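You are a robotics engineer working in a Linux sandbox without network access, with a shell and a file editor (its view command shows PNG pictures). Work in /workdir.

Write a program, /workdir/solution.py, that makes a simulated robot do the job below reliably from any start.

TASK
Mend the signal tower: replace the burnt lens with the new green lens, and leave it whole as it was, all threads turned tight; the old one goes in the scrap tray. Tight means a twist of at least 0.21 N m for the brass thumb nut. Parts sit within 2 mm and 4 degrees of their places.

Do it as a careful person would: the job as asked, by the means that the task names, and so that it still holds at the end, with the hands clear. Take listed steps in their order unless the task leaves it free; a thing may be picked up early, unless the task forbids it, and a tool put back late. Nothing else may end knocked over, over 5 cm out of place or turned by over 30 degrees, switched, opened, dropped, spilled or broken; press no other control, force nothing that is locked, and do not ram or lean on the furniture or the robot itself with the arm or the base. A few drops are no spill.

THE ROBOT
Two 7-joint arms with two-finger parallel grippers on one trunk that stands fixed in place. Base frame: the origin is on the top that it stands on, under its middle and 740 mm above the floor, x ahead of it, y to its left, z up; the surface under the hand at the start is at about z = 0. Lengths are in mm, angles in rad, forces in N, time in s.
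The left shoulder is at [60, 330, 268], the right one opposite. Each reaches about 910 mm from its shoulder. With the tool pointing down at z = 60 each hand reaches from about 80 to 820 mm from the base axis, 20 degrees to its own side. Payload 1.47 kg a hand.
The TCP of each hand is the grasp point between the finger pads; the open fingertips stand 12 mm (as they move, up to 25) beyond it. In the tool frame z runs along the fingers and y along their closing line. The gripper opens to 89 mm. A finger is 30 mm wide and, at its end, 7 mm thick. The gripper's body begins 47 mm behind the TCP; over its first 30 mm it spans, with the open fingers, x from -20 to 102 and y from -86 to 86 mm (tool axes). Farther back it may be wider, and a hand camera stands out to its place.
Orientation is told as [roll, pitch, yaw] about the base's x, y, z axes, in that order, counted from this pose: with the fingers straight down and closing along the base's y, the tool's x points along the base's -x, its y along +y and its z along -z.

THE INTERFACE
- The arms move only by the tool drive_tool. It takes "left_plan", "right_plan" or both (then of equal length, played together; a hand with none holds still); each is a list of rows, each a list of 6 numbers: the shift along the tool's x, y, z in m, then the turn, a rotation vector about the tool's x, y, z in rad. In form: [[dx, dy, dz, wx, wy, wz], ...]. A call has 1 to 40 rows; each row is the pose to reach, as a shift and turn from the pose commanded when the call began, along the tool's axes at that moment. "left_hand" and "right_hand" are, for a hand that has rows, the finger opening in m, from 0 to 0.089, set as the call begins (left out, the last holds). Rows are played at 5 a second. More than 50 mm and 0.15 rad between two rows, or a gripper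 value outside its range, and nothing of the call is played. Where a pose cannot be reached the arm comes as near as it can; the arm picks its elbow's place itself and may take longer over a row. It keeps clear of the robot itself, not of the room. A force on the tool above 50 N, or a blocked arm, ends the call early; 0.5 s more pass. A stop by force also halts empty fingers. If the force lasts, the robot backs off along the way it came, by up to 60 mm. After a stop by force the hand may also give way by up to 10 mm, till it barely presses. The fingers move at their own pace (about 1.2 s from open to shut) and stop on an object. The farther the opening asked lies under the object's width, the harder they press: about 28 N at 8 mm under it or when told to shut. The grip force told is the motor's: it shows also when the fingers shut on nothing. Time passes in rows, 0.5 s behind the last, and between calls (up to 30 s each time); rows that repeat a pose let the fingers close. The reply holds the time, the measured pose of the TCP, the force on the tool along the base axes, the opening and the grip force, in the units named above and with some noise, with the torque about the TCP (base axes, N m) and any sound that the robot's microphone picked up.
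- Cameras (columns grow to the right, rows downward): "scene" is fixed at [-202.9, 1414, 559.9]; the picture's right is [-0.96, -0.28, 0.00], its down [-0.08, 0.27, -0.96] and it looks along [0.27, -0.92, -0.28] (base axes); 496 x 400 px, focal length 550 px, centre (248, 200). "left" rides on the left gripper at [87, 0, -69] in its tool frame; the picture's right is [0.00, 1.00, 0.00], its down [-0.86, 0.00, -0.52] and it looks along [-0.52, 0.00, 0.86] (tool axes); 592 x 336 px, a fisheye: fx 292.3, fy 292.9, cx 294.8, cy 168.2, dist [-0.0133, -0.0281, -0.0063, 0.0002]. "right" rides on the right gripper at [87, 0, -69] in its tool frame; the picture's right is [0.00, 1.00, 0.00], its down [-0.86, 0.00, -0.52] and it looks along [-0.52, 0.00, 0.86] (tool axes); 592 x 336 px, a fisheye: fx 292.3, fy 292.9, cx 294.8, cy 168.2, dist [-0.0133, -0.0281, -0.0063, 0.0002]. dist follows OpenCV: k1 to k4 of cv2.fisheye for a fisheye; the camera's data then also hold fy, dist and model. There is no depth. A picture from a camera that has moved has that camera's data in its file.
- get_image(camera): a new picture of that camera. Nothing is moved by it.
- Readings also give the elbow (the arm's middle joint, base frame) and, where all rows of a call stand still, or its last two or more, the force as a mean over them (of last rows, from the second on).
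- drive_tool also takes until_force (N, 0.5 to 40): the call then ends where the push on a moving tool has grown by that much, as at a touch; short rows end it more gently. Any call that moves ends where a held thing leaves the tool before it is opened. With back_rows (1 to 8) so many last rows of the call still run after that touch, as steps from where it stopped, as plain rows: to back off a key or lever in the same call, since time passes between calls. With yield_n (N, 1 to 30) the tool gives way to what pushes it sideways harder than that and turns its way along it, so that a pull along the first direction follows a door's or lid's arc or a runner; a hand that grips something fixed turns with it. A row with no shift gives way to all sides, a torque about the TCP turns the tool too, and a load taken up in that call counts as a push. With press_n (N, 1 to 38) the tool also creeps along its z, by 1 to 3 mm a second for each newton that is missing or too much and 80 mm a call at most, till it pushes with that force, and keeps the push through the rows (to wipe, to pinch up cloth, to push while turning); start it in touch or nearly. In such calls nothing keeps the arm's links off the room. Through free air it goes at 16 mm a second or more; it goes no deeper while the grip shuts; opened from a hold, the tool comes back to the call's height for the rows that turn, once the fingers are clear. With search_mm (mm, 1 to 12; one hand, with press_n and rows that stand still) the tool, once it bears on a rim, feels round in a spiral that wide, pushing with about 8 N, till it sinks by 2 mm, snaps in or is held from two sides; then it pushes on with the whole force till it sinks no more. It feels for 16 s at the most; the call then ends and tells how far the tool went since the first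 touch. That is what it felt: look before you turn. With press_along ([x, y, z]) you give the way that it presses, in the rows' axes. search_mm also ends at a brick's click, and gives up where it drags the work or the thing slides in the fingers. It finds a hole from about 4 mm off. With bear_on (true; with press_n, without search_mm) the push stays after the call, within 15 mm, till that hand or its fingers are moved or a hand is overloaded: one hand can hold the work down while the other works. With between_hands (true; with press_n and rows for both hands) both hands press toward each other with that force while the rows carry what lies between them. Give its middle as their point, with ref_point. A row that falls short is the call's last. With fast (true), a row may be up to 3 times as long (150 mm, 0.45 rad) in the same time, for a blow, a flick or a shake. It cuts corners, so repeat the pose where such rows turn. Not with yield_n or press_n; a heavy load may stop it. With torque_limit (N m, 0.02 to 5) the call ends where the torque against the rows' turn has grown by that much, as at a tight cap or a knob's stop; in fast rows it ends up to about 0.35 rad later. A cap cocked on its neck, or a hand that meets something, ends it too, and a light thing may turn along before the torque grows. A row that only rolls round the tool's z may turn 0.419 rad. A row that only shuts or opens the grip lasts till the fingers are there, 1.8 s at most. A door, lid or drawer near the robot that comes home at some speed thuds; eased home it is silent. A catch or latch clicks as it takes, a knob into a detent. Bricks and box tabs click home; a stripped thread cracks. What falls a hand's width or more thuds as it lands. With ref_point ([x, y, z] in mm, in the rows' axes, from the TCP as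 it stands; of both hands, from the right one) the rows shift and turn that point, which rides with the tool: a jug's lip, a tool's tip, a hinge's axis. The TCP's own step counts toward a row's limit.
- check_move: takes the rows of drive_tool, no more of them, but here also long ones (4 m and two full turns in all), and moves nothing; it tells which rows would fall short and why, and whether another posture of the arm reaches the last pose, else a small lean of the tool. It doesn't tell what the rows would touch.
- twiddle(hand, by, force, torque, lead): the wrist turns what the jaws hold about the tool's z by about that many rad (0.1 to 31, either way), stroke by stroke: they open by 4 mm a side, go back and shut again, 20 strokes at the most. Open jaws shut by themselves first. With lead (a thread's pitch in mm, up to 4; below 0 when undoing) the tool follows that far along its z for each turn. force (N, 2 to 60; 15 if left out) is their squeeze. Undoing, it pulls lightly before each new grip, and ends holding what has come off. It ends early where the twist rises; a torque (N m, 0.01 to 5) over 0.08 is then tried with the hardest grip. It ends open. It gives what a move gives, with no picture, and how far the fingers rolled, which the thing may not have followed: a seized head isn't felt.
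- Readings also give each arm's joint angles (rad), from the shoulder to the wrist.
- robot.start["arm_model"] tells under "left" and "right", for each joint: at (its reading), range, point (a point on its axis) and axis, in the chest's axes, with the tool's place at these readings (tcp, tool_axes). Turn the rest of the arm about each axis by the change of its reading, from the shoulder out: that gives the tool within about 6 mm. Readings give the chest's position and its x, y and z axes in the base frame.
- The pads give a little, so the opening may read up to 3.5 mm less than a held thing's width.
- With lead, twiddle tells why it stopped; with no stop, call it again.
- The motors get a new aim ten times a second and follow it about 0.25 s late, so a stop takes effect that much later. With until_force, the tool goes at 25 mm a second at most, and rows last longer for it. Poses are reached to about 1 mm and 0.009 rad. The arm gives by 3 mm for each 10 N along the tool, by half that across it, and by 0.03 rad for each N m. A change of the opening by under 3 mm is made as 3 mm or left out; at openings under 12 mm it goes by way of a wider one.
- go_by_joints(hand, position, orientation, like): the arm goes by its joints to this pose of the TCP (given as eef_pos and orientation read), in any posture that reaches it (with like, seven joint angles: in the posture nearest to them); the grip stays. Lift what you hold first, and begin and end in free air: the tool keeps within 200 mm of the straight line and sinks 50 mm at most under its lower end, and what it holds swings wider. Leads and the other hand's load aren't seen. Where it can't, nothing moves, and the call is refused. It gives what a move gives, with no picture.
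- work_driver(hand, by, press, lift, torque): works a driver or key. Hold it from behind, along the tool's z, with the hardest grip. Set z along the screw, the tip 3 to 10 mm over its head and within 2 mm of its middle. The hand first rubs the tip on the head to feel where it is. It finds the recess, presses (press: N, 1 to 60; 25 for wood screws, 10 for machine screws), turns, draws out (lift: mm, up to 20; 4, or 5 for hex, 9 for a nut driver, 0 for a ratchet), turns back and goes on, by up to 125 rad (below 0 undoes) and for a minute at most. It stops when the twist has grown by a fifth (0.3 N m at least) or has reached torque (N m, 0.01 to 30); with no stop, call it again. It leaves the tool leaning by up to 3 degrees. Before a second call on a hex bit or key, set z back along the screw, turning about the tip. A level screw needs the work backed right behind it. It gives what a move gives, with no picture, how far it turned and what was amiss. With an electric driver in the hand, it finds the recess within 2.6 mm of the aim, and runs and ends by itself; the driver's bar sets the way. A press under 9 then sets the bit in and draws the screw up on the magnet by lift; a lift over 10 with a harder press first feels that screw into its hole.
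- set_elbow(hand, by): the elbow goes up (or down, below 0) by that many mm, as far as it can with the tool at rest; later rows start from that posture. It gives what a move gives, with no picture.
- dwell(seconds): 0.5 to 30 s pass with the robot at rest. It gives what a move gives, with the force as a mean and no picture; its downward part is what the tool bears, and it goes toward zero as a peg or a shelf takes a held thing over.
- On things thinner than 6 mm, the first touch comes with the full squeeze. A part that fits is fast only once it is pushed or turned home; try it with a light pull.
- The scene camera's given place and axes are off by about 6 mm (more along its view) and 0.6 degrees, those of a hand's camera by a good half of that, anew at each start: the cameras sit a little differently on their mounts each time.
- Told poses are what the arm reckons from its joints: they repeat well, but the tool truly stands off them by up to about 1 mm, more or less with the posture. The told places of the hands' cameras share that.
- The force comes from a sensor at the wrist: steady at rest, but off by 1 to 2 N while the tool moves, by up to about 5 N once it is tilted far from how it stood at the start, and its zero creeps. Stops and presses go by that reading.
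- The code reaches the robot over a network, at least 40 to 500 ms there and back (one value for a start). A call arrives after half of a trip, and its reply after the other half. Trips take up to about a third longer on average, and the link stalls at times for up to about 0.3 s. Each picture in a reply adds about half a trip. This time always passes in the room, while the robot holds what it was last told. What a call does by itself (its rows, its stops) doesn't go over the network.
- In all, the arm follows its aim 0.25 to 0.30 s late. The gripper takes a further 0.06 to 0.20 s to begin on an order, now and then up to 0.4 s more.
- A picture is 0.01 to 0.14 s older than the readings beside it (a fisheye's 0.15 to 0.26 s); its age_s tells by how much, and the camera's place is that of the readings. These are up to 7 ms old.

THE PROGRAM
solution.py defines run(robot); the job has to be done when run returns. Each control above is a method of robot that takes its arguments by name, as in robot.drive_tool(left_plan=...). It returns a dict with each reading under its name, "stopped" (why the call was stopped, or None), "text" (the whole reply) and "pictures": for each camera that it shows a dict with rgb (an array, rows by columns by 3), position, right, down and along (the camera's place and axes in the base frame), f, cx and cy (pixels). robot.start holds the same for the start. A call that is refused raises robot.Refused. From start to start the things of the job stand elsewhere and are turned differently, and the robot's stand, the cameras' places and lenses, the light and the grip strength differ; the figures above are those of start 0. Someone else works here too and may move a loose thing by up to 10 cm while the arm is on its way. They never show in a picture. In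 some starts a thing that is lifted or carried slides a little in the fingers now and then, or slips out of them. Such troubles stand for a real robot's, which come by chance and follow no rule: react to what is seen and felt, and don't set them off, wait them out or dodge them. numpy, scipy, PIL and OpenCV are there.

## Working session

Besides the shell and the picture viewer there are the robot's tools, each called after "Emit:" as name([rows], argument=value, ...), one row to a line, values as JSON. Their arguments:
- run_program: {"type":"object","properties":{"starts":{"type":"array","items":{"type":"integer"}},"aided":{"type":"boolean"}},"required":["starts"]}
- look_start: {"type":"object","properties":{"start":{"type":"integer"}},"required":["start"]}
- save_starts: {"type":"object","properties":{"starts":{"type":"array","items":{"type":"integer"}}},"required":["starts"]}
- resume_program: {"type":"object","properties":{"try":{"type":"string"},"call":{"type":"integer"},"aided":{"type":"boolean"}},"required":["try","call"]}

Start 0 reads:
time_s: 0.0
left_eef_pos: [367.7, 423.4, 406.6]
left_orientation: [0.0, 0.0, 0.0]
left_wrist_force: [0.0, 0.0, 0.0]
left_torque: [0.0, 0.0, 0.0]
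left_finger_gap: 88.7
left_finger_force: 0.0
left_joint angles: [-0.963, -0.564, 0.44, 1.977, 0.23, 1.679, 2.583]
left_elbow: [12.1, 221.7, 541.0]
right_eef_pos: [318.7, 26.3, 444.2]
right_orientation: [0.0, 0.004, 0.0]
right_wrist_force: [0.0, 0.0, 0.0]
right_torque: [0.0, 0.0, 0.0]
right_finger_gap: 88.7
right_finger_force: 0.1
right_joint angles: [0.859, -0.051, 0.079, 1.471, 0.007, 1.723, -2.203]
right_elbow: [81.0, -299.0, 563.2]
chest position: [-0.1, -0.0, 268.1]
chest axes: [[1.0, 0.0, 0.0], [0.0, 1.0, 0.0], [0.0, 0.0, 1.0]]
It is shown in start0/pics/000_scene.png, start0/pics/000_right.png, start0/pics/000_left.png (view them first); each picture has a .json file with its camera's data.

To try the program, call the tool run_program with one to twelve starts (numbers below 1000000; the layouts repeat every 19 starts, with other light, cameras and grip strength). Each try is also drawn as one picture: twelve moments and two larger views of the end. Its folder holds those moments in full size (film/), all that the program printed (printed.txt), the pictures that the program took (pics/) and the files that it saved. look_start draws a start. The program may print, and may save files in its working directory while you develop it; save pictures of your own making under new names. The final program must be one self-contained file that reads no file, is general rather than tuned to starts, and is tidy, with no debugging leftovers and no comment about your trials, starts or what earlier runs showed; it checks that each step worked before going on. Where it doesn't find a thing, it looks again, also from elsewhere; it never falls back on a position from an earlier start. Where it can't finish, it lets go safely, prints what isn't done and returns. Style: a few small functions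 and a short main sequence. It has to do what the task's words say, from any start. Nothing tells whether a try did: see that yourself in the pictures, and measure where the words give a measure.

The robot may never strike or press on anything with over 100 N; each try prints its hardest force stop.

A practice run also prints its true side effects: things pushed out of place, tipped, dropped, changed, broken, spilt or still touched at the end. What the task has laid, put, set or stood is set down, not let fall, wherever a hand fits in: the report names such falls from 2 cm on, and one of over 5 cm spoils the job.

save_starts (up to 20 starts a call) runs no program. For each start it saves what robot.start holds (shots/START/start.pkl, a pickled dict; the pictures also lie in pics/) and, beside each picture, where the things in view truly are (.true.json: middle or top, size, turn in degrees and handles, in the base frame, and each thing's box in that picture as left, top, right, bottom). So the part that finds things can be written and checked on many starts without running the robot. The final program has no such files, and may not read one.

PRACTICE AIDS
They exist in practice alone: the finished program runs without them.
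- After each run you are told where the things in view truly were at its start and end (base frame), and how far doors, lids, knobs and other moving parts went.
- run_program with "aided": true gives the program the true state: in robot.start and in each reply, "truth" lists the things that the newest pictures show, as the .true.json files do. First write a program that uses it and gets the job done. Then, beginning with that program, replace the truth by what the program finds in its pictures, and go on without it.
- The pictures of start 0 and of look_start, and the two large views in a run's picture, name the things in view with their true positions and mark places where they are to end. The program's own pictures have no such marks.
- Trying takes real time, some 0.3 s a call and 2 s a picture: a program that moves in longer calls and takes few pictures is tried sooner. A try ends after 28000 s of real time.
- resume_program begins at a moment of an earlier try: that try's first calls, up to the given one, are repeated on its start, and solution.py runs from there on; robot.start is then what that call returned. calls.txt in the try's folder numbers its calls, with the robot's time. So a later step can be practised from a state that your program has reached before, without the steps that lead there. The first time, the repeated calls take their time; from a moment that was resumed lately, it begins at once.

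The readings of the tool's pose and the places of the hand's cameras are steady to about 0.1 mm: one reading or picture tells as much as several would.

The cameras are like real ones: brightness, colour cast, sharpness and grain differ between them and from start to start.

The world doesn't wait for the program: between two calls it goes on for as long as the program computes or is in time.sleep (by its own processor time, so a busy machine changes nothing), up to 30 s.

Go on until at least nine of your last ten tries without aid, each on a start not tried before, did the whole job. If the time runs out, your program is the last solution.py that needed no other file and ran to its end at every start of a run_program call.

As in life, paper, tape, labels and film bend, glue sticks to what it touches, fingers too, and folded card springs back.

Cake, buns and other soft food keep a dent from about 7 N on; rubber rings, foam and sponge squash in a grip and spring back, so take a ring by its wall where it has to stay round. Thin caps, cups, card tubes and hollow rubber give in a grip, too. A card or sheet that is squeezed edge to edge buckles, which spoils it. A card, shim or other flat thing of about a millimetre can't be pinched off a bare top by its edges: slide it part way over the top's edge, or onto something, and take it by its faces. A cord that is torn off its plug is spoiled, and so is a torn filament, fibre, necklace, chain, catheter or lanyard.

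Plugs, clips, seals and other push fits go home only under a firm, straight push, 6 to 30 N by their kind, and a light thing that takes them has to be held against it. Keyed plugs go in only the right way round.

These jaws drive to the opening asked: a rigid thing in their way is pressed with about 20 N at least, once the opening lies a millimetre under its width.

```bash
cd /workdir; ls -laR . | head -50; for f in start0/pics/*.json; do echo $f; cat $f; echo; done; nproc; python3 -V; pip list 2>/dev/null
```

```text
.:
total 16
drwxr-xr-x  4 agent agent 4096 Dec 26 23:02 .
drwxr-xr-x 22 root  root  4096 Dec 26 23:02 ..
drwxr-xr-x  2 agent agent 4096 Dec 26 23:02 pics
drwxr-xr-x  3 agent agent 4096 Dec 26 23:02 start0

./pics:
total 8
drwxr-xr-x 2 agent agent 4096 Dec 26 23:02 .
drwxr-xr-x 4 agent agent 4096 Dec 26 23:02 ..

./start0:
total 12
drwxr-xr-x 3 agent agent 4096 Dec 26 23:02 .
drwxr-xr-x 4 agent agent 4096 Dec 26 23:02 ..
drwxr-xr-x 2 agent agent 4096 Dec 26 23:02 pics

./start0/pics:
total 828
drwxr-xr-x 2 agent agent   4096 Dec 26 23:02 .
drwxr-xr-x 3 agent agent   4096 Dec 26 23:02 ..
-rw-r--r-- 1 agent agent    270 Jan  1  1970 000_left.json
-rw-r--r-- 1 agent agent 269915 Jan  1  1970 000_left.png
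-rw-r--r-- 1 agent agent    268 Jan  1  1970 000_right.json
-rw-r--r-- 1 agent agent 279990 Jan  1  1970 000_right.png
-rw-r--r-- 1 agent agent    196 Jan  1  1970 000_scene.json
-rw-r--r-- 1 agent agent 270547 Jan  1  1970 000_scene.png
start0/pics/000_left.json
{"position": [279.5, 422.8, 476.8], "right": [-0.0009, 1.0, 0.0001], "down": [0.8556, 0.0007, 0.5177], "along": [0.5177, 0.0006, -0.8556], "f": 292.3, "cx": 294.8, "cy": 168.2, "fy": 292.9, "dist": [-0.0133, -0.0281, -0.0063, 0.0002], "model": "fisheye", "age_s": 0.169}
start0/pics/000_right.json
{"position": [231.7, 26.1, 512.8], "right": [-0.0001, 1.0, -0.0001], "down": [0.8574, 0.0001, 0.5147], "along": [0.5147, -0.0, -0.8574], "f": 292.3, "cx": 294.8, "cy": 168.2, "fy": 292.9, "dist": [-0.0133, -0.0281, -0.0063, 0.0002], "model": "fisheye", "age_s": 0.235}
start0/pics/000_scene.json
{"position": [-202.9, 1414.0, 559.9], "right": [-0.96, -0.2801, 0.0], "down": [-0.0787, 0.2697, -0.9597], "along": [0.2688, -0.9213, -0.2809], "f": 549.5, "cx": 248.0, "cy": 200.0, "age_s": 0.039}
2
Python 3.13.15
```

View /workdir/start0/pics/000_scene.png

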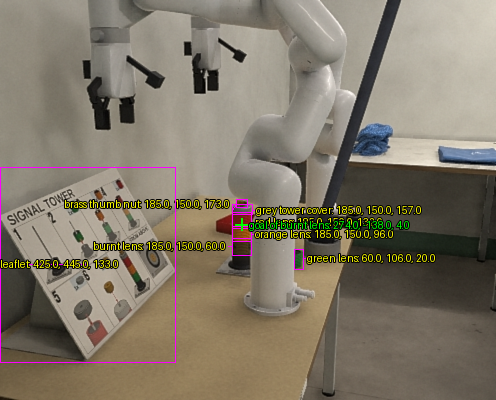

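View /workdir/start0/pics/000_right.png

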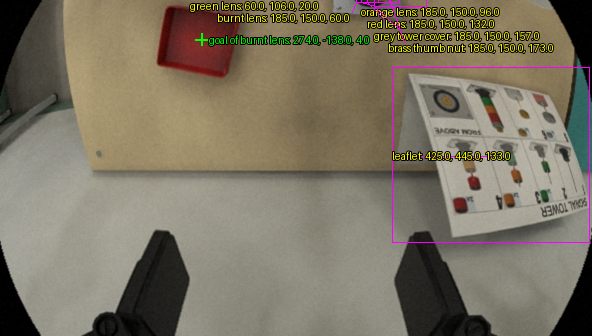

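View /workdir/start0/pics/000_left.png

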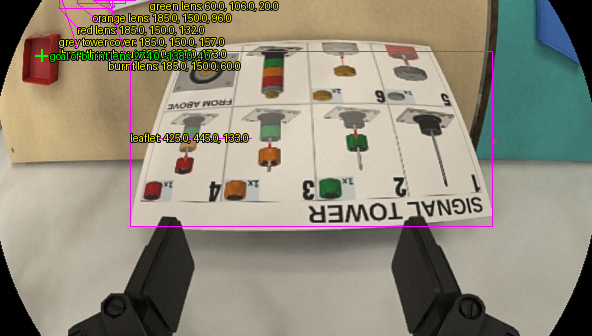

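Emit:
save_starts(starts=[0,1,2,3,4,5,6,7,8,9,10,11,12,13,14,15,16,17,18])

```text
shots/0: start.pkl, pics/000_scene.true.json, pics/000_right.true.json, pics/000_left.true.json
shots/1: start.pkl, pics/000_scene.true.json, pics/000_right.true.json, pics/000_left.true.json
shots/2: start.pkl, pics/000_scene.true.json, pics/000_right.true.json, pics/000_left.true.json
shots/3: start.pkl, pics/000_scene.true.json, pics/000_right.true.json, pics/000_left.true.json
shots/4: start.pkl, pics/000_scene.true.json, pics/000_right.true.json, pics/000_left.true.json
shots/5: start.pkl, pics/000_scene.true.json, pics/000_right.true.json, pics/000_left.true.json
shots/6: start.pkl, pics/000_scene.true.json, pics/000_right.true.json, pics/000_left.true.json
shots/7: start.pkl, pics/000_scene.true.json, pics/000_right.true.json, pics/000_left.true.json
shots/8: start.pkl, pics/000_scene.true.json, pics/000_right.true.json, pics/000_left.true.json
shots/9: start.pkl, pics/000_scene.true.json, pics/000_right.true.json, pics/000_left.true.json
shots/10: start.pkl, pics/000_scene.true.json, pics/000_right.true.json, pics/000_left.true.json
shots/11: start.pkl, pics/000_scene.true.json, pics/000_right.true.json, pics/000_left.true.json
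shots/12: start.pkl, pics/000_scene.true.json, pics/000_right.true.json, pics/000_left.true.json
shots/13: start.pkl, pics/000_scene.true.json, pics/000_right.true.json, pics/000_left.true.json
shots/14: start.pkl, pics/000_scene.true.json, pics/000_right.true.json, pics/000_left.true.json
shots/15: start.pkl, pics/000_scene.true.json, pics/000_right.true.json, pics/000_left.true.json
shots/16: start.pkl, pics/000_scene.true.json, pics/000_right.true.json, pics/000_left.true.json
shots/17: start.pkl, pics/000_scene.true.json, pics/000_right.true.json, pics/000_left.true.json
shots/18: start.pkl, pics/000_scene.true.json, pics/000_right.true.json, pics/000_left.true.json
```

```bash
cd /workdir; python3 -c "
import numpy, scipy, cv2, PIL
print(numpy.__version__, scipy.__version__, cv2.__version__, PIL.__version__)
try:
    import matplotlib; print(matplotlib.__version__)
except Exception as e: print(e)
"; ls -R shots | head -40; free -g
```

```text
2.3.5 1.16.1 4.12.0 12.3.0
No module named 'matplotlib'
shots:
0
1
10
11
12
13
14
15
16
17
18
2
3
4
5
6
7
8
9

shots/0:
pics
start.pkl

shots/0/pics:
000_left.json
000_left.png
000_left.true.json
000_right.json
000_right.png
000_right.true.json
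000_scene.json
000_scene.png
000_scene.true.json

shots/1:
pics
start.pkl

               total        used        free      shared  buff/cache   available
Mem:               3           0           3           0           0           3
Swap:              0           0           0
```

```bash
cd /workdir; cat shots/0/pics/000_scene.true.json; echo; cat shots/0/pics/000_right.true.json; echo; python3 -c "
import pickle
d=pickle.load(open('shots/0/start.pkl','rb'))
for k,v in d.items():
    if k=='pictures':
        for c,p in v.items(): print(c,{a:(b if a!='rgb' else b.shape) for a,b in p.items()})
    else: print(k,repr(v))
"
```

```text
{"time_s": 0.0, "things": [{"name": "green lens", "centre": [60.0, 106.0, 20.0], "size": [50.0, 50.0, 40.0], "yaw": -24.0, "tilt": 0, "foot_top_z": [0.0, 40.0], "box": [294, 249, 303, 269]}, {"name": "orange lens", "centre": [185.0, 150.0, 96.0], "size": [50.0, 50.0, 40.0], "yaw": -90.0, "tilt": 0, "foot_top_z": [76.0, 116.0], "box": [232, 226, 251, 241]}, {"name": "red lens", "centre": [185.0, 150.0, 132.0], "size": [50.0, 50.0, 40.0], "yaw": -90.0, "tilt": 0, "foot_top_z": [112.0, 152.0], "box": [232, 212, 251, 228]}, {"name": "grey tower cover", "centre": [185.0, 150.0, 157.0], "size": [50.0, 50.0, 18.0], "yaw": -90.0, "tilt": 0, "foot_top_z": [148.0, 166.0], "box": [232, 204, 252, 214]}, {"name": "brass thumb nut", "centre": [185.0, 150.0, 173.0], "size": [28.0, 27.0, 15.0], "yaw": -90.0, "tilt": 0, "foot_top_z": [166.0, 181.0], "box": [236, 199, 247, 207]}, {"name": "burnt lens", "centre": [185.0, 150.0, 60.0], "size": [50.0, 50.0, 40.0], "yaw": -90.0, "tilt": 0, "foot_top_z": [40.0, 80.0], "box": [232, 238, 251, 255]}, {"name": "scrap tray", "top": [274.0, -138.0, 4.0], "size": [118.0, 98.0], "yaw": -106.0}, {"name": "leaflet", "centre":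 [425.0, 445.0, 133.0], "size": [420.0, 193.0, 265.0], "yaw": -89.0, "tilt": 0, "foot_top_z": [0.0, 265.0], "box": [0, 167, 175, 362]}]}
{"time_s": 0.0, "things": [{"name": "green lens", "centre": [60.0, 106.0, 20.0], "size": [50.0, 50.0, 40.0], "yaw": -24.0, "tilt": 0, "foot_top_z": [0.0, 40.0], "box": [325, -96, 366, -63]}, {"name": "orange lens", "centre": [185.0, 150.0, 96.0], "size": [50.0, 50.0, 40.0], "yaw": -90.0, "tilt": 0, "foot_top_z": [76.0, 116.0], "box": [361, -34, 389, 2]}, {"name": "red lens", "centre": [185.0, 150.0, 132.0], "size": [50.0, 50.0, 40.0], "yaw": -90.0, "tilt": 0, "foot_top_z": [112.0, 152.0], "box": [367, -37, 399, 2]}, {"name": "grey tower cover", "centre": [185.0, 150.0, 157.0], "size": [50.0, 50.0, 18.0], "yaw": -90.0, "tilt": 0, "foot_top_z": [148.0, 166.0], "box": [374, -42, 426, 6]}, {"name": "brass thumb nut", "centre": [185.0, 150.0, 173.0], "size": [28.0, 27.0, 15.0], "yaw": -90.0, "tilt": 0, "foot_top_z": [166.0, 181.0], "box": [388, -33, 420, -5]}, {"name": "burnt lens", "centre": [185.0, 150.0, 60.0], "size": [50.0, 50.0, 40.0], "yaw": -90.0, "tilt": 0, "foot_top_z": [40.0, 80.0], "box": [356, -30, 378, 2]}, {"name": "scrap tray", "top": [274.0, -138.0, 4.0], "size": [118.0, 98.0], "yaw": -106.0}, {"name": "leaflet", "centre": [425.0, 445.0, 133.0], "size": [420.0, 193.0, 265.0], "yaw": -89.0, "tilt": 0, "foot_top_z": [0.0, 265.0], "box": [392, 67, 589, 242]}]}
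stopped None
text 'time_s: 0.0\nleft_eef_pos: [367.7, 423.4, 406.6]\nleft_orientation: [0.0, 0.0, 0.0]\nleft_wrist_force: [0.0, 0.0, 0.0]\nleft_torque: [0.0, 0.0, 0.0]\nleft_finger_gap: 88.7\nleft_finger_force: 0.0\nleft_joint angles: [-0.963, -0.564, 0.44, 1.977, 0.23, 1.679, 2.583]\nleft_elbow: [12.1, 221.7, 541.0]\nright_eef_pos: [318.7, 26.3, 444.2]\nright_orientation: [0.0, 0.004, 0.0]\nright_wrist_force: [0.0, 0.0, 0.0]\nright_torque: [0.0, 0.0, 0.0]\nright_finger_gap: 88.7\nright_finger_force: 0.1\nright_joint angles: [0.859, -0.051, 0.079, 1.471, 0.007, 1.723, -2.203]\nright_elbow: [81.0, -299.0, 563.2]\nchest position: [-0.1, -0.0, 268.1]\nchest axes: [[1.0, 0.0, 0.0], [0.0, 1.0, 0.0], [0.0, 0.0, 1.0]]'
time_s 0.0
left_eef_pos [367.7, 423.4, 406.6]
left_orientation [0.0, 0.0, 0.0]
left_wrist_force [0.0, 0.0, 0.0]
left_torque [0.0, 0.0, 0.0]
left_finger_gap 88.7
left_finger_force 0.0
left_joint angles [-0.963, -0.564, 0.44, 1.977, 0.23, 1.679, 2.583]
left_elbow [12.1, 221.7, 541.0]
right_eef_pos [318.7, 26.3, 444.2]
right_orientation [0.0, 0.004, 0.0]
right_wrist_force [0.0, 0.0, 0.0]
right_torque [0.0, 0.0, 0.0]
right_finger_gap 88.7
right_finger_force 0.1
right_joint angles [0.859, -0.051, 0.079, 1.471, 0.007, 1.723, -2.203]
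right_elbow [81.0, -299.0, 563.2]
chest position [-0.1, -0.0, 268.1]
chest axes [[1.0, 0.0, 0.0], [0.0, 1.0, 0.0], [0.0, 0.0, 1.0]]
scene {'position': array([-202.9, 1414. ,  559.9]), 'right': array([-0.96  , -0.2801,  0.    ]), 'down': array([-0.0787,  0.2697, -0.9597]), 'along': array([ 0.2688, -0.9213, -0.2809]), 'f': 549.5, 'cx': 248.0, 'cy': 200.0, 'age_s': 0.039, 'rgb': (400, 496, 3)}
right {'position': array([231.7,  26.1, 512.8]), 'right': array([-1.e-04,  1.e+00, -1.e-04]), 'down': array([8.574e-01, 1.000e-04, 5.147e-01]), 'along': array([ 0.5147, -0.    , -0.8574]), 'f': 292.3, 'cx': 294.8, 'cy': 168.2, 'fy': 292.9, 'dist': array([-0.0133, -0.0281, -0.0063,  0.0002]), 'model': 'fisheye', 'age_s': 0.235, 'rgb': (336, 592, 3)}
left {'position': array([279.5, 422.8, 476.8]), 'right': array([-9.e-04,  1.e+00,  1.e-04]), 'down': array([8.556e-01, 7.000e-04, 5.177e-01]), 'along': array([ 5.177e-01,  6.000e-04, -8.556e-01]), 'f': 292.3, 'cx': 294.8, 'cy': 168.2, 'fy': 292.9, 'dist': array([-0.0133, -0.0281, -0.0063,  0.0002]), 'model': 'fisheye', 'age_s': 0.169, 'rgb': (336, 592, 3)}
arm_model {'left': {'at': [-0.96325, -0.56287, 0.43965, 1.97816, 0.23091, 1.67866, 2.58274], 'range': [[-3.05433, 3.05433], [-2.02458, 2.05949], [-3.05433, 3.05433], [-0.05236, 3.15905], [-3.05433, 3.05433], [-1.65806, 3.10669], [-3.05433, 3.05433]], 'point': [[60.0, 330.0, 0.0], [60.0, 330.0, 0.0], [-29.3, 201.6, 247.8], [12.0, 221.8, 273.2], [303.1, 383.1, 385.3], [303.1, 383.1, 385.3], [367.6, 423.4, 288.4]], 'axis': [[0.0, 0.0, -1.0], [-0.821, 0.5709, 0.0], [0.3047, 0.4381, -0.8457], [-0.5374, 0.8122, 0.2272], [-0.8427, -0.5273, -0.1084], [-0.5304, 0.8477, -0.0003], [-0.0008, -0.0001, 1.0]], 'slides': [False, False, False, False, False, False, False], 'tcp': [367.7, 423.4, 138.6], 'tool_axes':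 [[-1.0, -0.0002, -0.0008], [-0.0002, 1.0, 0.0001], [0.0008, 0.0001, -1.0]]}, 'right': {'at': [0.85957, -0.05079, 0.07784, 1.47184, 0.00611, 1.72194, -2.20243], 'range': [[-3.05433, 3.05433], [-2.02458, 2.05949], [-3.05433, 3.05433], [-0.05236, 3.15905], [-3.05433, 3.05433], [-1.65806, 3.10669], [-3.05433, 3.05433]], 'point': [[60.0, -330.0, 0.0], [60.0, -330.0, 0.0], [50.3, -341.3, 292.7], [81.3, -299.0, 295.3], [274.5, -35.1, 423.0], [274.5, -35.1, 423.0], [319.2, 26.2, 325.9]], 'axis': [[0.0, 0.0, 1.0], [-0.7575, 0.6528, 0.0], [-0.0332, -0.0385, 0.9987], [-0.806, 0.5919, -0.004], [0.5848, 0.7973, 0.1491], [-0.8065, 0.5912, 0.0021], [-0.0026, 0.0, -1.0]], 'slides': [False, False, False, False, False, False, False], 'tcp': [318.8, 26.2, 176.1], 'tool_axes': [[-1.0, 0.0008, 0.0026], [0.0008, 1.0, 0.0], [-0.0026, 0.0, -1.0]]}}
```

```bash
cd /workdir; python3 -c "
import json,pickle
for s in range(19):
    seen={}
    for c in ['scene','left','right']:
        t=json.load(open(f'shots/{s}/pics/000_{c}.true.json'))
        items=t if isinstance(t,list) else t.get('things',t)
        for it in items:
            seen[it['name']]=it
    d=pickle.load(open(f'shots/{s}/start.pkl','rb'))
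    print(s,d['left_eef_pos'],d['right_eef_pos'],d['pictures']['scene']['position'], d.get('chest position'))
    for k,v in seen.items(): print('    ',{a:b for a,b in v.items() if a!='box'})
"
```

```text
0 [367.7, 423.4, 406.6] [318.7, 26.3, 444.2] [-202.9 1414.   559.9] [-0.1, -0.0, 268.1]
     {'name': 'green lens', 'centre': [60.0, 106.0, 20.0], 'size': [50.0, 50.0, 40.0], 'yaw': -24.0, 'tilt': 0, 'foot_top_z': [0.0, 40.0]}
     {'name': 'orange lens', 'centre': [185.0, 150.0, 96.0], 'size': [50.0, 50.0, 40.0], 'yaw': -90.0, 'tilt': 0, 'foot_top_z': [76.0, 116.0]}
     {'name': 'red lens', 'centre': [185.0, 150.0, 132.0], 'size': [50.0, 50.0, 40.0], 'yaw': -90.0, 'tilt': 0, 'foot_top_z': [112.0, 152.0]}
     {'name': 'grey tower cover', 'centre': [185.0, 150.0, 157.0], 'size': [50.0, 50.0, 18.0], 'yaw': -90.0, 'tilt': 0, 'foot_top_z': [148.0, 166.0]}
     {'name': 'brass thumb nut', 'centre': [185.0, 150.0, 173.0], 'size': [28.0, 27.0, 15.0], 'yaw': -90.0, 'tilt': 0, 'foot_top_z': [166.0, 181.0]}
     {'name': 'burnt lens', 'centre': [185.0, 150.0, 60.0], 'size': [50.0, 50.0, 40.0], 'yaw': -90.0, 'tilt': 0, 'foot_top_z': [40.0, 80.0]}
     {'name': 'scrap tray', 'top': [274.0, -138.0, 4.0], 'size': [118.0, 98.0], 'yaw': -106.0}
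     {'name': 'leaflet', 'centre': [425.0, 445.0, 133.0], 'size': [420.0, 193.0, 265.0], 'yaw': -89.0, 'tilt': 0, 'foot_top_z': [0.0, 265.0]}
1 [346.2, 182.9, 423.3] [387.8, -53.1, 433.9] [-93.1  -6.6 784.3] [0.1, -0.0, 268.1]
     {'name': 'green lens', 'centre': [150.0, -129.0, 20.0], 'size': [50.0, 50.0, 40.0], 'yaw': -4.0, 'tilt': 0, 'foot_top_z': [0.0, 40.0]}
     {'name': 'orange lens', 'centre': [185.0, 150.0, 96.0], 'size': [50.0, 50.0, 40.0], 'yaw': -90.0, 'tilt': 0, 'foot_top_z': [76.0, 116.0]}
     {'name': 'red lens', 'centre': [185.0, 150.0, 132.0], 'size': [50.0, 50.0, 40.0], 'yaw': -90.0, 'tilt': 0, 'foot_top_z': [112.0, 152.0]}
     {'name': 'grey tower cover', 'centre': [185.0, 150.0, 157.0], 'size': [50.0, 50.0, 18.0], 'yaw': -90.0, 'tilt': 0, 'foot_top_z': [148.0, 166.0]}
     {'name': 'brass thumb nut', 'centre': [185.0, 150.0, 173.0], 'size': [28.0, 27.0, 15.0], 'yaw': -90.0, 'tilt': 0, 'foot_top_z': [166.0, 181.0]}
     {'name': 'burnt lens', 'centre': [185.0, 150.0, 60.0], 'size': [50.0, 50.0, 40.0], 'yaw': -90.0, 'tilt': 0, 'foot_top_z': [40.0, 80.0]}
     {'name': 'scrap tray', 'centre': [290.0, -143.0, 18.0], 'size': [130.0, 110.0, 35.0], 'yaw': -99.0, 'tilt': 0, 'foot_top_z': [0.0, 35.0]}
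     {'name': 'leaflet', 'centre': [411.0, 466.0, 133.0], 'size': [420.0, 193.0, 265.0], 'yaw': -88.0, 'tilt': 0, 'foot_top_z': [0.0, 265.0]}
2 [313.9, 434.6, 393.6] [386.9, 61.8, 359.7] [ -62.2 -296.8  886.1] [-0.1, -0.0, 267.9]
     {'name': 'green lens', 'centre': [297.0, 184.0, 20.0], 'size': [50.0, 50.0, 40.0], 'yaw': 64.0, 'tilt': 0, 'foot_top_z': [0.0, 40.0]}
     {'name': 'orange lens', 'centre': [185.0, 200.0, 96.0], 'size': [50.0, 50.0, 40.0], 'yaw': -90.0, 'tilt': 0, 'foot_top_z': [76.0, 116.0]}
     {'name': 'red lens', 'centre': [185.0, 200.0, 132.0], 'size': [50.0, 50.0, 40.0], 'yaw': -90.0, 'tilt': 0, 'foot_top_z': [112.0, 152.0]}
     {'name': 'grey tower cover', 'centre': [185.0, 200.0, 157.0], 'size': [50.0, 50.0, 18.0], 'yaw': -90.0, 'tilt': 0, 'foot_top_z': [148.0, 166.0]}
     {'name': 'brass thumb nut', 'centre': [185.0, 200.0, 173.0], 'size': [28.0, 27.0, 15.0], 'yaw': -90.0, 'tilt': 0, 'foot_top_z': [166.0, 181.0]}
     {'name': 'burnt lens', 'centre': [185.0, 200.0, 60.0], 'size': [50.0, 50.0, 40.0], 'yaw': -90.0, 'tilt': 0, 'foot_top_z': [40.0, 80.0]}
     {'name': 'scrap tray', 'centre': [169.0, -38.0, 18.0], 'size': [130.0, 110.0, 35.0], 'yaw': -80.0, 'tilt': 0, 'foot_top_z': [0.0, 35.0]}
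     {'name': 'leaflet', 'centre': [351.0, 520.0, 133.0], 'size': [420.0, 193.0, 265.0], 'yaw': -73.0, 'tilt': 0, 'foot_top_z': [0.0, 265.0]}
3 [462.5, -7.1, 372.2] [433.9, -330.1, 372.0] [-104.3  -18.   777.1] [0.0, 0.0, 268.1]
     {'name': 'green lens', 'centre': [37.0, -175.0, 20.0], 'size': [50.0, 50.0, 40.0], 'yaw': 98.0, 'tilt': 0, 'foot_top_z': [0.0, 40.0]}
     {'name': 'orange lens', 'centre': [185.0, 0.0, 96.0], 'size': [50.0, 50.0, 40.0], 'yaw': -90.0, 'tilt': 0, 'foot_top_z': [76.0, 116.0]}
     {'name': 'red lens', 'centre': [185.0, 0.0, 132.0], 'size': [50.0, 50.0, 40.0], 'yaw': -90.0, 'tilt': 0, 'foot_top_z': [112.0, 152.0]}
     {'name': 'grey tower cover', 'centre': [185.0, 0.0, 157.0], 'size': [50.0, 50.0, 18.0], 'yaw': -90.0, 'tilt': 0, 'foot_top_z': [148.0, 166.0]}
     {'name': 'brass thumb nut', 'centre': [185.0, 0.0, 173.0], 'size': [28.0, 27.0, 15.0], 'yaw': -90.0, 'tilt': 0, 'foot_top_z': [166.0, 181.0]}
     {'name': 'burnt lens', 'centre': [185.0, 0.0, 60.0], 'size': [50.0, 50.0, 40.0], 'yaw': -90.0, 'tilt': 0, 'foot_top_z': [40.0, 80.0]}
     {'name': 'scrap tray', 'centre': [251.0, -191.0, 18.0], 'size': [130.0, 110.0, 35.0], 'yaw': -106.0, 'tilt': 0, 'foot_top_z': [0.0, 35.0]}
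4 [270.2, 283.3, 448.7] [433.9, -329.7, 356.8] [-399.4  680.6  957.9] [-0.1, -0.1, 267.9]
     {'name': 'green lens', 'centre': [25.0, -131.0, 20.0], 'size': [50.0, 50.0, 40.0], 'yaw': -3.0, 'tilt': 0, 'foot_top_z': [0.0, 40.0]}
     {'name': 'orange lens', 'centre': [185.0, 150.0, 96.0], 'size': [50.0, 50.0, 40.0], 'yaw': -90.0, 'tilt': 0, 'foot_top_z': [76.0, 116.0]}
     {'name': 'red lens', 'centre': [185.0, 150.0, 132.0], 'size': [50.0, 50.0, 40.0], 'yaw': -90.0, 'tilt': 0, 'foot_top_z': [112.0, 152.0]}
     {'name': 'grey tower cover', 'centre': [185.0, 150.0, 157.0], 'size': [50.0, 50.0, 18.0], 'yaw': -90.0, 'tilt': 0, 'foot_top_z': [148.0, 166.0]}
     {'name': 'brass thumb nut', 'centre': [185.0, 150.0, 173.0], 'size': [28.0, 27.0, 15.0], 'yaw': -90.0, 'tilt': 0, 'foot_top_z': [166.0, 181.0]}
     {'name': 'burnt lens', 'centre': [185.0, 150.0, 60.0], 'size': [50.0, 50.0, 40.0], 'yaw': -90.0, 'tilt': 0, 'foot_top_z': [40.0, 80.0]}
     {'name': 'scrap tray', 'top': [141.0, -1.0, 4.0], 'size': [118.0, 98.0], 'yaw': 90.0}
     {'name': 'leaflet', 'centre': [293.0, 468.0, 133.0], 'size': [420.0, 193.0, 265.0], 'yaw': -88.0, 'tilt': 0, 'foot_top_z': [0.0, 265.0]}
5 [386.4, 63.3, 336.0] [326.0, -330.2, 357.0] [-103.9  -15.8  776.8] [-0.0, 0.1, 267.9]
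     {'name': 'green lens', 'centre': [115.0, -215.0, 20.0], 'size': [50.0, 50.0, 40.0], 'yaw': 28.0, 'tilt': 0, 'foot_top_z': [0.0, 40.0]}
     {'name': 'orange lens', 'centre': [135.0, 50.0, 96.0], 'size': [50.0, 50.0, 40.0], 'yaw': -90.0, 'tilt': 0, 'foot_top_z': [76.0, 116.0]}
     {'name': 'red lens', 'centre': [135.0, 50.0, 132.0], 'size': [50.0, 50.0, 40.0], 'yaw': -90.0, 'tilt': 0, 'foot_top_z': [112.0, 152.0]}
     {'name': 'grey tower cover', 'centre': [135.0, 50.0, 157.0], 'size': [50.0, 50.0, 18.0], 'yaw': -90.0, 'tilt': 0, 'foot_top_z': [148.0, 166.0]}
     {'name': 'brass thumb nut', 'centre': [135.0, 50.0, 173.0], 'size': [28.0, 27.0, 15.0], 'yaw': -90.0, 'tilt': 0, 'foot_top_z': [166.0, 181.0]}
     {'name': 'burnt lens', 'centre': [135.0, 50.0, 60.0], 'size': [50.0, 50.0, 40.0], 'yaw': -90.0, 'tilt': 0, 'foot_top_z': [40.0, 80.0]}
     {'name': 'scrap tray', 'centre': [212.0, -90.0, 18.0], 'size': [130.0, 110.0, 35.0], 'yaw': -164.0, 'tilt': 0, 'foot_top_z': [0.0, 35.0]}
     {'name': 'leaflet', 'centre': [306.0, 368.0, 133.0], 'size': [420.0, 193.0, 265.0], 'yaw': -83.0, 'tilt': 0, 'foot_top_z': [0.0, 265.0]}
6 [318.0, 39.9, 415.7] [327.2, -330.5, 356.6] [-98.7 -16.7 781. ] [0.1, -0.2, 267.9]
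     {'name': 'green lens', 'centre': [177.0, -246.0, 20.0], 'size': [50.0, 50.0, 40.0], 'yaw': 12.0, 'tilt': 0, 'foot_top_z': [0.0, 40.0]}
     {'name': 'orange lens', 'centre': [185.0, 0.0, 96.0], 'size': [50.0, 50.0, 40.0], 'yaw': -90.0, 'tilt': 0, 'foot_top_z': [76.0, 116.0]}
     {'name': 'red lens', 'centre': [185.0, 0.0, 132.0], 'size': [50.0, 50.0, 40.0], 'yaw': -90.0, 'tilt': 0, 'foot_top_z': [112.0, 152.0]}
     {'name': 'grey tower cover', 'centre': [185.0, 0.0, 157.0], 'size': [50.0, 50.0, 18.0], 'yaw': -90.0, 'tilt': 0, 'foot_top_z': [148.0, 166.0]}
     {'name': 'brass thumb nut', 'centre': [185.0, 0.0, 173.0], 'size': [28.0, 27.0, 15.0], 'yaw': -90.0, 'tilt': 0, 'foot_top_z': [166.0, 181.0]}
     {'name': 'burnt lens', 'centre': [185.0, 0.0, 60.0], 'size': [50.0, 50.0, 40.0], 'yaw': -90.0, 'tilt': 0, 'foot_top_z': [40.0, 80.0]}
     {'name': 'scrap tray', 'centre': [293.0, -157.0, 18.0], 'size': [130.0, 110.0, 35.0], 'yaw': -101.0, 'tilt': 0, 'foot_top_z': [0.0, 35.0]}
     {'name': 'leaflet', 'centre': [318.0, 322.0, 133.0], 'size': [420.0, 193.0, 265.0], 'yaw': -107.0, 'tilt': 0, 'foot_top_z': [0.0, 265.0]}
7 [337.4, 198.5, 378.6] [326.9, -330.8, 378.4] [-863.4 1540.3  513.6] [-0.1, 0.1, 268.0]
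     {'name': 'green lens', 'centre': [103.0, 136.0, 20.0], 'size': [50.0, 50.0, 40.0], 'yaw': -165.0, 'tilt': 0, 'foot_top_z': [0.0, 40.0]}
     {'name': 'orange lens', 'centre': [135.0, 50.0, 96.0], 'size': [50.0, 50.0, 40.0], 'yaw': -90.0, 'tilt': 0, 'foot_top_z': [76.0, 116.0]}
     {'name': 'red lens', 'centre': [135.0, 50.0, 132.0], 'size': [50.0, 50.0, 40.0], 'yaw': -90.0, 'tilt': 0, 'foot_top_z': [112.0, 152.0]}
     {'name': 'grey tower cover', 'centre': [135.0, 50.0, 157.0], 'size': [50.0, 50.0, 18.0], 'yaw': -90.0, 'tilt': 0, 'foot_top_z': [148.0, 166.0]}
     {'name': 'brass thumb nut', 'centre': [135.0, 50.0, 173.0], 'size': [28.0, 27.0, 15.0], 'yaw': -90.0, 'tilt': 0, 'foot_top_z': [166.0, 181.0]}
     {'name': 'burnt lens', 'centre': [135.0, 50.0, 60.0], 'size': [50.0, 50.0, 40.0], 'yaw': -90.0, 'tilt': 0, 'foot_top_z': [40.0, 80.0]}
     {'name': 'scrap tray', 'top': [48.0, -160.0, 4.0], 'size': [118.0, 98.0], 'yaw': 25.0}
     {'name': 'leaflet', 'centre': [321.0, 406.0, 133.0], 'size': [420.0, 193.0, 265.0], 'yaw': -92.0, 'tilt': 0, 'foot_top_z': [0.0, 265.0]}
8 [341.0, 368.5, 412.5] [391.1, 23.8, 393.4] [-103.8    9.4  775.9] [-0.0, -0.0, 268.0]
     {'name': 'green lens', 'centre': [131.0, 72.0, 20.0], 'size': [50.0, 50.0, 40.0], 'yaw': 105.0, 'tilt': 0, 'foot_top_z': [0.0, 40.0]}
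     {'name': 'orange lens', 'centre': [185.0, 200.0, 96.0], 'size': [50.0, 50.0, 40.0], 'yaw': -90.0, 'tilt': 0, 'foot_top_z': [76.0, 116.0]}
     {'name': 'red lens', 'centre': [185.0, 200.0, 132.0], 'size': [50.0, 50.0, 40.0], 'yaw': -90.0, 'tilt': 0, 'foot_top_z': [112.0, 152.0]}
     {'name': 'grey tower cover', 'centre': [185.0, 200.0, 157.0], 'size': [50.0, 50.0, 18.0], 'yaw': -90.0, 'tilt': 0, 'foot_top_z': [148.0, 166.0]}
     {'name': 'brass thumb nut', 'centre': [185.0, 200.0, 173.0], 'size': [28.0, 27.0, 15.0], 'yaw': -90.0, 'tilt': 0, 'foot_top_z': [166.0, 181.0]}
     {'name': 'burnt lens', 'centre': [185.0, 200.0, 60.0], 'size': [50.0, 50.0, 40.0], 'yaw': -90.0, 'tilt': 0, 'foot_top_z': [40.0, 80.0]}
     {'name': 'scrap tray', 'top': [152.0, -109.0, 4.0], 'size': [118.0, 98.0], 'yaw': -150.0}
     {'name': 'leaflet', 'centre': [361.0, 550.0, 133.0], 'size': [420.0, 193.0, 265.0], 'yaw': -105.0, 'tilt': 0, 'foot_top_z': [0.0, 265.0]}
9 [391.6, 2.5, 387.8] [326.7, -330.0, 387.9] [-104.5  -28.8  780.1] [-0.0, 0.0, 267.9]
     {'name': 'green lens', 'centre': [172.0, -203.0, 20.0], 'size': [50.0, 50.0, 40.0], 'yaw': 166.0, 'tilt': 0, 'foot_top_z': [0.0, 40.0]}
     {'name': 'orange lens', 'centre': [185.0, 0.0, 96.0], 'size': [50.0, 50.0, 40.0], 'yaw': -90.0, 'tilt': 0, 'foot_top_z': [76.0, 116.0]}
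     {'name': 'red lens', 'centre': [185.0, 0.0, 132.0], 'size': [50.0, 50.0, 40.0], 'yaw': -90.0, 'tilt': 0, 'foot_top_z': [112.0, 152.0]}
     {'name': 'grey tower cover', 'centre': [185.0, 0.0, 157.0], 'size': [50.0, 50.0, 18.0], 'yaw': -90.0, 'tilt': 0, 'foot_top_z': [148.0, 166.0]}
     {'name': 'brass thumb nut', 'centre': [185.0, 0.0, 173.0], 'size': [28.0, 27.0, 15.0], 'yaw': -90.0, 'tilt': 0, 'foot_top_z': [166.0, 181.0]}
     {'name': 'burnt lens', 'centre': [185.0, 0.0, 60.0], 'size': [50.0, 50.0, 40.0], 'yaw': -90.0, 'tilt': 0, 'foot_top_z': [40.0, 80.0]}
     {'name': 'scrap tray', 'centre': [303.0, -136.0, 18.0], 'size': [130.0, 110.0, 35.0], 'yaw': -177.0, 'tilt': 0, 'foot_top_z': [0.0, 35.0]}
     {'name': 'leaflet', 'centre': [295.0, 295.0, 133.0], 'size': [420.0, 193.0, 265.0], 'yaw': -96.0, 'tilt': 0, 'foot_top_z': [0.0, 265.0]}
10 [348.6, 478.7, 363.3] [327.2, -329.9, 363.3] [-683.7  930.6 1010.3] [-0.1, -0.0, 267.8]
     {'name': 'green lens', 'centre': [206.0, 24.0, 20.0], 'size': [50.0, 50.0, 40.0], 'yaw': 42.0, 'tilt': 0, 'foot_top_z': [0.0, 40.0]}
     {'name': 'orange lens', 'centre': [135.0, 150.0, 96.0], 'size': [50.0, 50.0, 40.0], 'yaw': -90.0, 'tilt': 0, 'foot_top_z': [76.0, 116.0]}
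     {'name': 'red lens', 'centre': [135.0, 150.0, 132.0], 'size': [50.0, 50.0, 40.0], 'yaw': -90.0, 'tilt': 0, 'foot_top_z': [112.0, 152.0]}
     {'name': 'grey tower cover', 'centre': [135.0, 150.0, 157.0], 'size': [50.0, 50.0, 18.0], 'yaw': -90.0, 'tilt': 0, 'foot_top_z': [148.0, 166.0]}
     {'name': 'brass thumb nut', 'centre': [135.0, 150.0, 173.0], 'size': [28.0, 27.0, 15.0], 'yaw': -90.0, 'tilt': 0, 'foot_top_z': [166.0, 181.0]}
     {'name': 'burnt lens', 'centre': [135.0, 150.0, 60.0], 'size': [50.0, 50.0, 40.0], 'yaw': -90.0, 'tilt': 0, 'foot_top_z': [40.0, 80.0]}
     {'name': 'scrap tray', 'top': [43.0, -145.0, 4.0], 'size': [118.0, 98.0], 'yaw': -10.0}
     {'name': 'leaflet', 'centre': [315.0, 488.0, 133.0], 'size': [420.0, 193.0, 265.0], 'yaw': -76.0, 'tilt': 0, 'foot_top_z': [0.0, 265.0]}
11 [373.7, 446.9, 425.1] [434.1, -330.0, 356.9] [-95.7   6.4 782. ] [0.0, 0.1, 268.0]
     {'name': 'green lens', 'centre': [327.0, 186.0, 20.0], 'size': [50.0, 50.0, 40.0], 'yaw': 175.0, 'tilt': 0, 'foot_top_z': [0.0, 40.0]}
     {'name': 'orange lens', 'centre': [185.0, 200.0, 96.0], 'size': [50.0, 50.0, 40.0], 'yaw': -90.0, 'tilt': 0, 'foot_top_z': [76.0, 116.0]}
     {'name': 'red lens', 'centre': [185.0, 200.0, 132.0], 'size': [50.0, 50.0, 40.0], 'yaw': -90.0, 'tilt': 0, 'foot_top_z': [112.0, 152.0]}
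     {'name': 'grey tower cover', 'centre': [185.0, 200.0, 157.0], 'size': [50.0, 50.0, 18.0], 'yaw': -90.0, 'tilt': 0, 'foot_top_z': [148.0, 166.0]}
     {'name': 'brass thumb nut', 'centre': [185.0, 200.0, 173.0], 'size': [28.0, 27.0, 15.0], 'yaw': -90.0, 'tilt': 0, 'foot_top_z': [166.0, 181.0]}
     {'name': 'burnt lens', 'centre': [185.0, 200.0, 60.0], 'size': [50.0, 50.0, 40.0], 'yaw': -90.0, 'tilt': 0, 'foot_top_z': [40.0, 80.0]}
     {'name': 'scrap tray', 'top': [216.0, -72.0, 4.0], 'size': [118.0, 98.0], 'yaw': -52.0}
     {'name': 'leaflet', 'centre': [327.0, 576.0, 133.0], 'size': [420.0, 193.0, 265.0], 'yaw': -105.0, 'tilt': 0, 'foot_top_z': [0.0, 265.0]}
12 [355.2, 515.4, 447.9] [319.0, 31.8, 413.4] [-589.5 -962.4 1257.3] [0.0, 0.1, 268.1]
     {'name': 'green lens', 'centre': [118.0, 66.0, 20.0], 'size': [50.0, 50.0, 40.0], 'yaw': -110.0, 'tilt': 0, 'foot_top_z': [0.0, 40.0]}
     {'name': 'orange lens', 'centre': [185.0, 200.0, 96.0], 'size': [50.0, 50.0, 40.0], 'yaw': -90.0, 'tilt': 0, 'foot_top_z': [76.0, 116.0]}
     {'name': 'red lens', 'centre': [185.0, 200.0, 132.0], 'size': [50.0, 50.0, 40.0], 'yaw': -90.0, 'tilt': 0, 'foot_top_z': [112.0, 152.0]}
     {'name': 'grey tower cover', 'centre': [185.0, 200.0, 157.0], 'size': [50.0, 50.0, 18.0], 'yaw': -90.0, 'tilt': 0, 'foot_top_z': [148.0, 166.0]}
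     {'name': 'brass thumb nut', 'centre': [185.0, 200.0, 173.0], 'size': [28.0, 27.0, 15.0], 'yaw': -90.0, 'tilt': 0, 'foot_top_z': [166.0, 181.0]}
     {'name': 'burnt lens', 'centre': [185.0, 200.0, 60.0], 'size': [50.0, 50.0, 40.0], 'yaw': -90.0, 'tilt': 0, 'foot_top_z': [40.0, 80.0]}
     {'name': 'scrap tray', 'top': [136.0, -160.0, 4.0], 'size': [118.0, 98.0], 'yaw': 81.0}
     {'name': 'leaflet', 'centre': [409.0, 429.0, 133.0], 'size': [420.0, 193.0, 265.0], 'yaw': -86.0, 'tilt': 0, 'foot_top_z': [0.0, 265.0]}
13 [333.8, 204.6, 415.9] [433.4, -330.7, 416.1] [-387.  -402.8  992.4] [0.0, -0.0, 268.1]
     {'name': 'green lens', 'centre': [17.0, -124.0, 20.0], 'size': [50.0, 50.0, 40.0], 'yaw': 142.0, 'tilt': 0, 'foot_top_z': [0.0, 40.0]}
     {'name': 'orange lens', 'centre': [185.0, 100.0, 96.0], 'size': [50.0, 50.0, 40.0], 'yaw': -90.0, 'tilt': 0, 'foot_top_z': [76.0, 116.0]}
     {'name': 'red lens', 'centre': [185.0, 100.0, 132.0], 'size': [50.0, 50.0, 40.0], 'yaw': -90.0, 'tilt': 0, 'foot_top_z': [112.0, 152.0]}
     {'name': 'grey tower cover', 'centre': [185.0, 100.0, 157.0], 'size': [50.0, 50.0, 18.0], 'yaw': -90.0, 'tilt': 0, 'foot_top_z': [148.0, 166.0]}
     {'name': 'brass thumb nut', 'centre': [185.0, 100.0, 173.0], 'size': [28.0, 27.0, 15.0], 'yaw': -90.0, 'tilt': 0, 'foot_top_z': [166.0, 181.0]}
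     {'name': 'burnt lens', 'centre': [185.0, 100.0, 60.0], 'size': [50.0, 50.0, 40.0], 'yaw': -90.0, 'tilt': 0, 'foot_top_z': [40.0, 80.0]}
     {'name': 'scrap tray', 'top': [205.0, -82.0, 4.0], 'size': [118.0, 98.0], 'yaw': 145.0}
     {'name': 'leaflet', 'centre': [353.0, 469.0, 133.0], 'size': [420.0, 193.0, 265.0], 'yaw': -95.0, 'tilt': 0, 'foot_top_z': [0.0, 265.0]}
14 [331.2, 452.4, 407.9] [314.2, 62.3, 458.1] [-129.6 -338.1  927.4] [0.0, -0.1, 268.0]
     {'name': 'green lens', 'centre': [103.0, -129.0, 20.0], 'size': [50.0, 50.0, 40.0], 'yaw': 79.0, 'tilt': 0, 'foot_top_z': [0.0, 40.0]}
     {'name': 'orange lens', 'centre': [185.0, 200.0, 96.0], 'size': [50.0, 50.0, 40.0], 'yaw': -90.0, 'tilt': 0, 'foot_top_z': [76.0, 116.0]}
     {'name': 'red lens', 'centre': [185.0, 200.0, 132.0], 'size': [50.0, 50.0, 40.0], 'yaw': -90.0, 'tilt': 0, 'foot_top_z': [112.0, 152.0]}
     {'name': 'grey tower cover', 'centre': [185.0, 200.0, 157.0], 'size': [50.0, 50.0, 18.0], 'yaw': -90.0, 'tilt': 0, 'foot_top_z': [148.0, 166.0]}
     {'name': 'brass thumb nut', 'centre': [185.0, 200.0, 173.0], 'size': [28.0, 27.0, 15.0], 'yaw': -90.0, 'tilt': 0, 'foot_top_z': [166.0, 181.0]}
     {'name': 'burnt lens', 'centre': [185.0, 200.0, 60.0], 'size': [50.0, 50.0, 40.0], 'yaw': -90.0, 'tilt': 0, 'foot_top_z': [40.0, 80.0]}
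     {'name': 'scrap tray', 'top': [171.0, 16.0, 4.0], 'size': [118.0, 98.0], 'yaw': 129.0}
     {'name': 'leaflet', 'centre': [407.0, 403.0, 133.0], 'size': [420.0, 193.0, 265.0], 'yaw': -86.0, 'tilt': 0, 'foot_top_z': [0.0, 265.0]}
15 [431.5, 455.5, 447.2] [327.0, -329.7, 356.8] [-784.6 1043.9  589. ] [-0.2, -0.0, 268.2]
     {'name': 'green lens', 'centre': [21.0, -117.0, 20.0], 'size': [50.0, 50.0, 40.0], 'yaw': -63.0, 'tilt': 0, 'foot_top_z': [0.0, 40.0]}
     {'name': 'orange lens', 'centre': [135.0, 150.0, 96.0], 'size': [50.0, 50.0, 40.0], 'yaw': -90.0, 'tilt': 0, 'foot_top_z': [76.0, 116.0]}
     {'name': 'red lens', 'centre': [135.0, 150.0, 132.0], 'size': [50.0, 50.0, 40.0], 'yaw': -90.0, 'tilt': 0, 'foot_top_z': [112.0, 152.0]}
     {'name': 'grey tower cover', 'centre': [135.0, 150.0, 157.0], 'size': [50.0, 50.0, 18.0], 'yaw': -90.0, 'tilt': 0, 'foot_top_z': [148.0, 166.0]}
     {'name': 'brass thumb nut', 'centre': [135.0, 150.0, 173.0], 'size': [28.0, 27.0, 15.0], 'yaw': -90.0, 'tilt': 0, 'foot_top_z': [166.0, 181.0]}
     {'name': 'burnt lens', 'centre': [135.0, 150.0, 60.0], 'size': [50.0, 50.0, 40.0], 'yaw': -90.0, 'tilt': 0, 'foot_top_z': [40.0, 80.0]}
     {'name': 'scrap tray', 'top': [154.0, -5.0, 4.0], 'size': [118.0, 98.0], 'yaw': 160.0}
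     {'name': 'leaflet', 'centre': [332.0, 444.0, 133.0], 'size': [420.0, 193.0, 265.0], 'yaw': -89.0, 'tilt': 0, 'foot_top_z': [0.0, 265.0]}
16 [371.9, 123.1, 457.9] [326.9, -329.8, 357.1] [-103.   -10.5  776.8] [-0.0, -0.1, 268.0]
     {'name': 'green lens', 'centre': [12.0, -203.0, 20.0], 'size': [50.0, 50.0, 40.0], 'yaw': 42.0, 'tilt': 0, 'foot_top_z': [0.0, 40.0]}
     {'name': 'orange lens', 'centre': [185.0, 100.0, 96.0], 'size': [50.0, 50.0, 40.0], 'yaw': -90.0, 'tilt': 0, 'foot_top_z': [76.0, 116.0]}
     {'name': 'red lens', 'centre': [185.0, 100.0, 132.0], 'size': [50.0, 50.0, 40.0], 'yaw': -90.0, 'tilt': 0, 'foot_top_z': [112.0, 152.0]}
     {'name': 'grey tower cover', 'centre': [185.0, 100.0, 157.0], 'size': [50.0, 50.0, 18.0], 'yaw': -90.0, 'tilt': 0, 'foot_top_z': [148.0, 166.0]}
     {'name': 'brass thumb nut', 'centre': [185.0, 100.0, 173.0], 'size': [28.0, 27.0, 15.0], 'yaw': -90.0, 'tilt': 0, 'foot_top_z': [166.0, 181.0]}
     {'name': 'burnt lens', 'centre': [185.0, 100.0, 60.0], 'size': [50.0, 50.0, 40.0], 'yaw': -90.0, 'tilt': 0, 'foot_top_z': [40.0, 80.0]}
     {'name': 'scrap tray', 'centre': [211.0, -114.0, 18.0], 'size': [130.0, 110.0, 35.0], 'yaw': -85.0, 'tilt': 0, 'foot_top_z': [0.0, 35.0]}
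17 [354.4, 458.0, 435.0] [319.7, 3.1, 463.6] [-103.4    6.2  776. ] [-0.1, -0.1, 268.1]
     {'name': 'green lens', 'centre': [162.0, 68.0, 20.0], 'size': [50.0, 50.0, 40.0], 'yaw': -140.0, 'tilt': 0, 'foot_top_z': [0.0, 40.0]}
     {'name': 'orange lens', 'centre': [185.0, 200.0, 96.0], 'size': [50.0, 50.0, 40.0], 'yaw': -90.0, 'tilt': 0, 'foot_top_z': [76.0, 116.0]}
     {'name': 'red lens', 'centre': [185.0, 200.0, 132.0], 'size': [50.0, 50.0, 40.0], 'yaw': -90.0, 'tilt': 0, 'foot_top_z': [112.0, 152.0]}
     {'name': 'grey tower cover', 'centre': [185.0, 200.0, 157.0], 'size': [50.0, 50.0, 18.0], 'yaw': -90.0, 'tilt': 0, 'foot_top_z': [148.0, 166.0]}
     {'name': 'brass thumb nut', 'centre': [185.0, 200.0, 173.0], 'size': [28.0, 27.0, 15.0], 'yaw': -90.0, 'tilt': 0, 'foot_top_z': [166.0, 181.0]}
     {'name': 'burnt lens', 'centre': [185.0, 200.0, 60.0], 'size': [50.0, 50.0, 40.0], 'yaw': -90.0, 'tilt': 0, 'foot_top_z': [40.0, 80.0]}
     {'name': 'scrap tray', 'top': [124.0, -99.0, 4.0], 'size': [118.0, 98.0], 'yaw': -82.0}
     {'name': 'leaflet', 'centre': [375.0, 552.0, 133.0], 'size': [420.0, 193.0, 265.0], 'yaw': -94.0, 'tilt': 0, 'foot_top_z': [0.0, 265.0]}
18 [337.0, 390.7, 358.1] [390.0, 25.6, 425.0] [-645.8 1699.4  708.8] [-0.3, 0.2, 267.9]
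     {'name': 'green lens', 'centre': [3.0, 150.0, 20.0], 'size': [50.0, 50.0, 40.0], 'yaw': -91.0, 'tilt': 0, 'foot_top_z': [0.0, 40.0]}
     {'name': 'orange lens', 'centre': [185.0, 200.0, 96.0], 'size': [50.0, 50.0, 40.0], 'yaw': -90.0, 'tilt': 0, 'foot_top_z': [76.0, 116.0]}
     {'name': 'red lens', 'centre': [185.0, 200.0, 132.0], 'size': [50.0, 50.0, 40.0], 'yaw': -90.0, 'tilt': 0, 'foot_top_z': [112.0, 152.0]}
     {'name': 'grey tower cover', 'centre': [185.0, 200.0, 157.0], 'size': [50.0, 50.0, 18.0], 'yaw': -90.0, 'tilt': 0, 'foot_top_z': [148.0, 166.0]}
     {'name': 'brass thumb nut', 'centre': [185.0, 200.0, 173.0], 'size': [28.0, 27.0, 15.0], 'yaw': -90.0, 'tilt': 0, 'foot_top_z': [166.0, 181.0]}
     {'name': 'burnt lens', 'centre': [185.0, 200.0, 60.0], 'size': [50.0, 50.0, 40.0], 'yaw': -90.0, 'tilt': 0, 'foot_top_z': [40.0, 80.0]}
     {'name': 'scrap tray', 'top': [132.0, -49.0, 4.0], 'size': [118.0, 98.0], 'yaw': -96.0}
     {'name': 'leaflet', 'centre': [339.0, 535.0, 133.0], 'size': [420.0, 193.0, 265.0], 'yaw': -84.0, 'tilt': 0, 'foot_top_z': [0.0, 265.0]}
```

```bash
cd /workdir; mkdir -p view; python3 -c "
import cv2, numpy as np
for name,rng in (('a',range(0,9)),('b',range(9,19))):
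    ims=[]
    for s in rng:
        im=cv2.imread(f'shots/{s}/pics/000_scene.png'); print(s,im.shape)
        im=cv2.resize(im,(496,400)); cv2.putText(im,str(s),(5,25),0,0.8,(0,255,255),2); ims.append(im)
    while len(ims)%3: ims.append(ims[0]*0)
    cv2.imwrite(f'view/scenes_{name}.png',np.vstack([np.hstack(ims[i:i+3]) for i in range(0,len(ims),3)]))
im=cv2.imread('shots/0/pics/000_left.png')
cv2.imwrite('view/leaf.png',cv2.resize(cv2.rotate(im[30:240,120:500],cv2.ROTATE_180),None,fx=3.5,fy=3.5,interpolation=cv2.INTER_CUBIC))
"
```

```text
0 (400, 496, 3)
1 (400, 496, 3)
2 (400, 496, 3)
3 (400, 496, 3)
4 (400, 496, 3)
5 (400, 496, 3)
6 (400, 496, 3)
7 (400, 496, 3)
8 (400, 496, 3)
9 (400, 496, 3)
10 (400, 496, 3)
11 (400, 496, 3)
12 (400, 496, 3)
13 (400, 496, 3)
14 (400, 496, 3)
15 (400, 496, 3)
16 (400, 496, 3)
17 (400, 496, 3)
18 (400, 496, 3)
```

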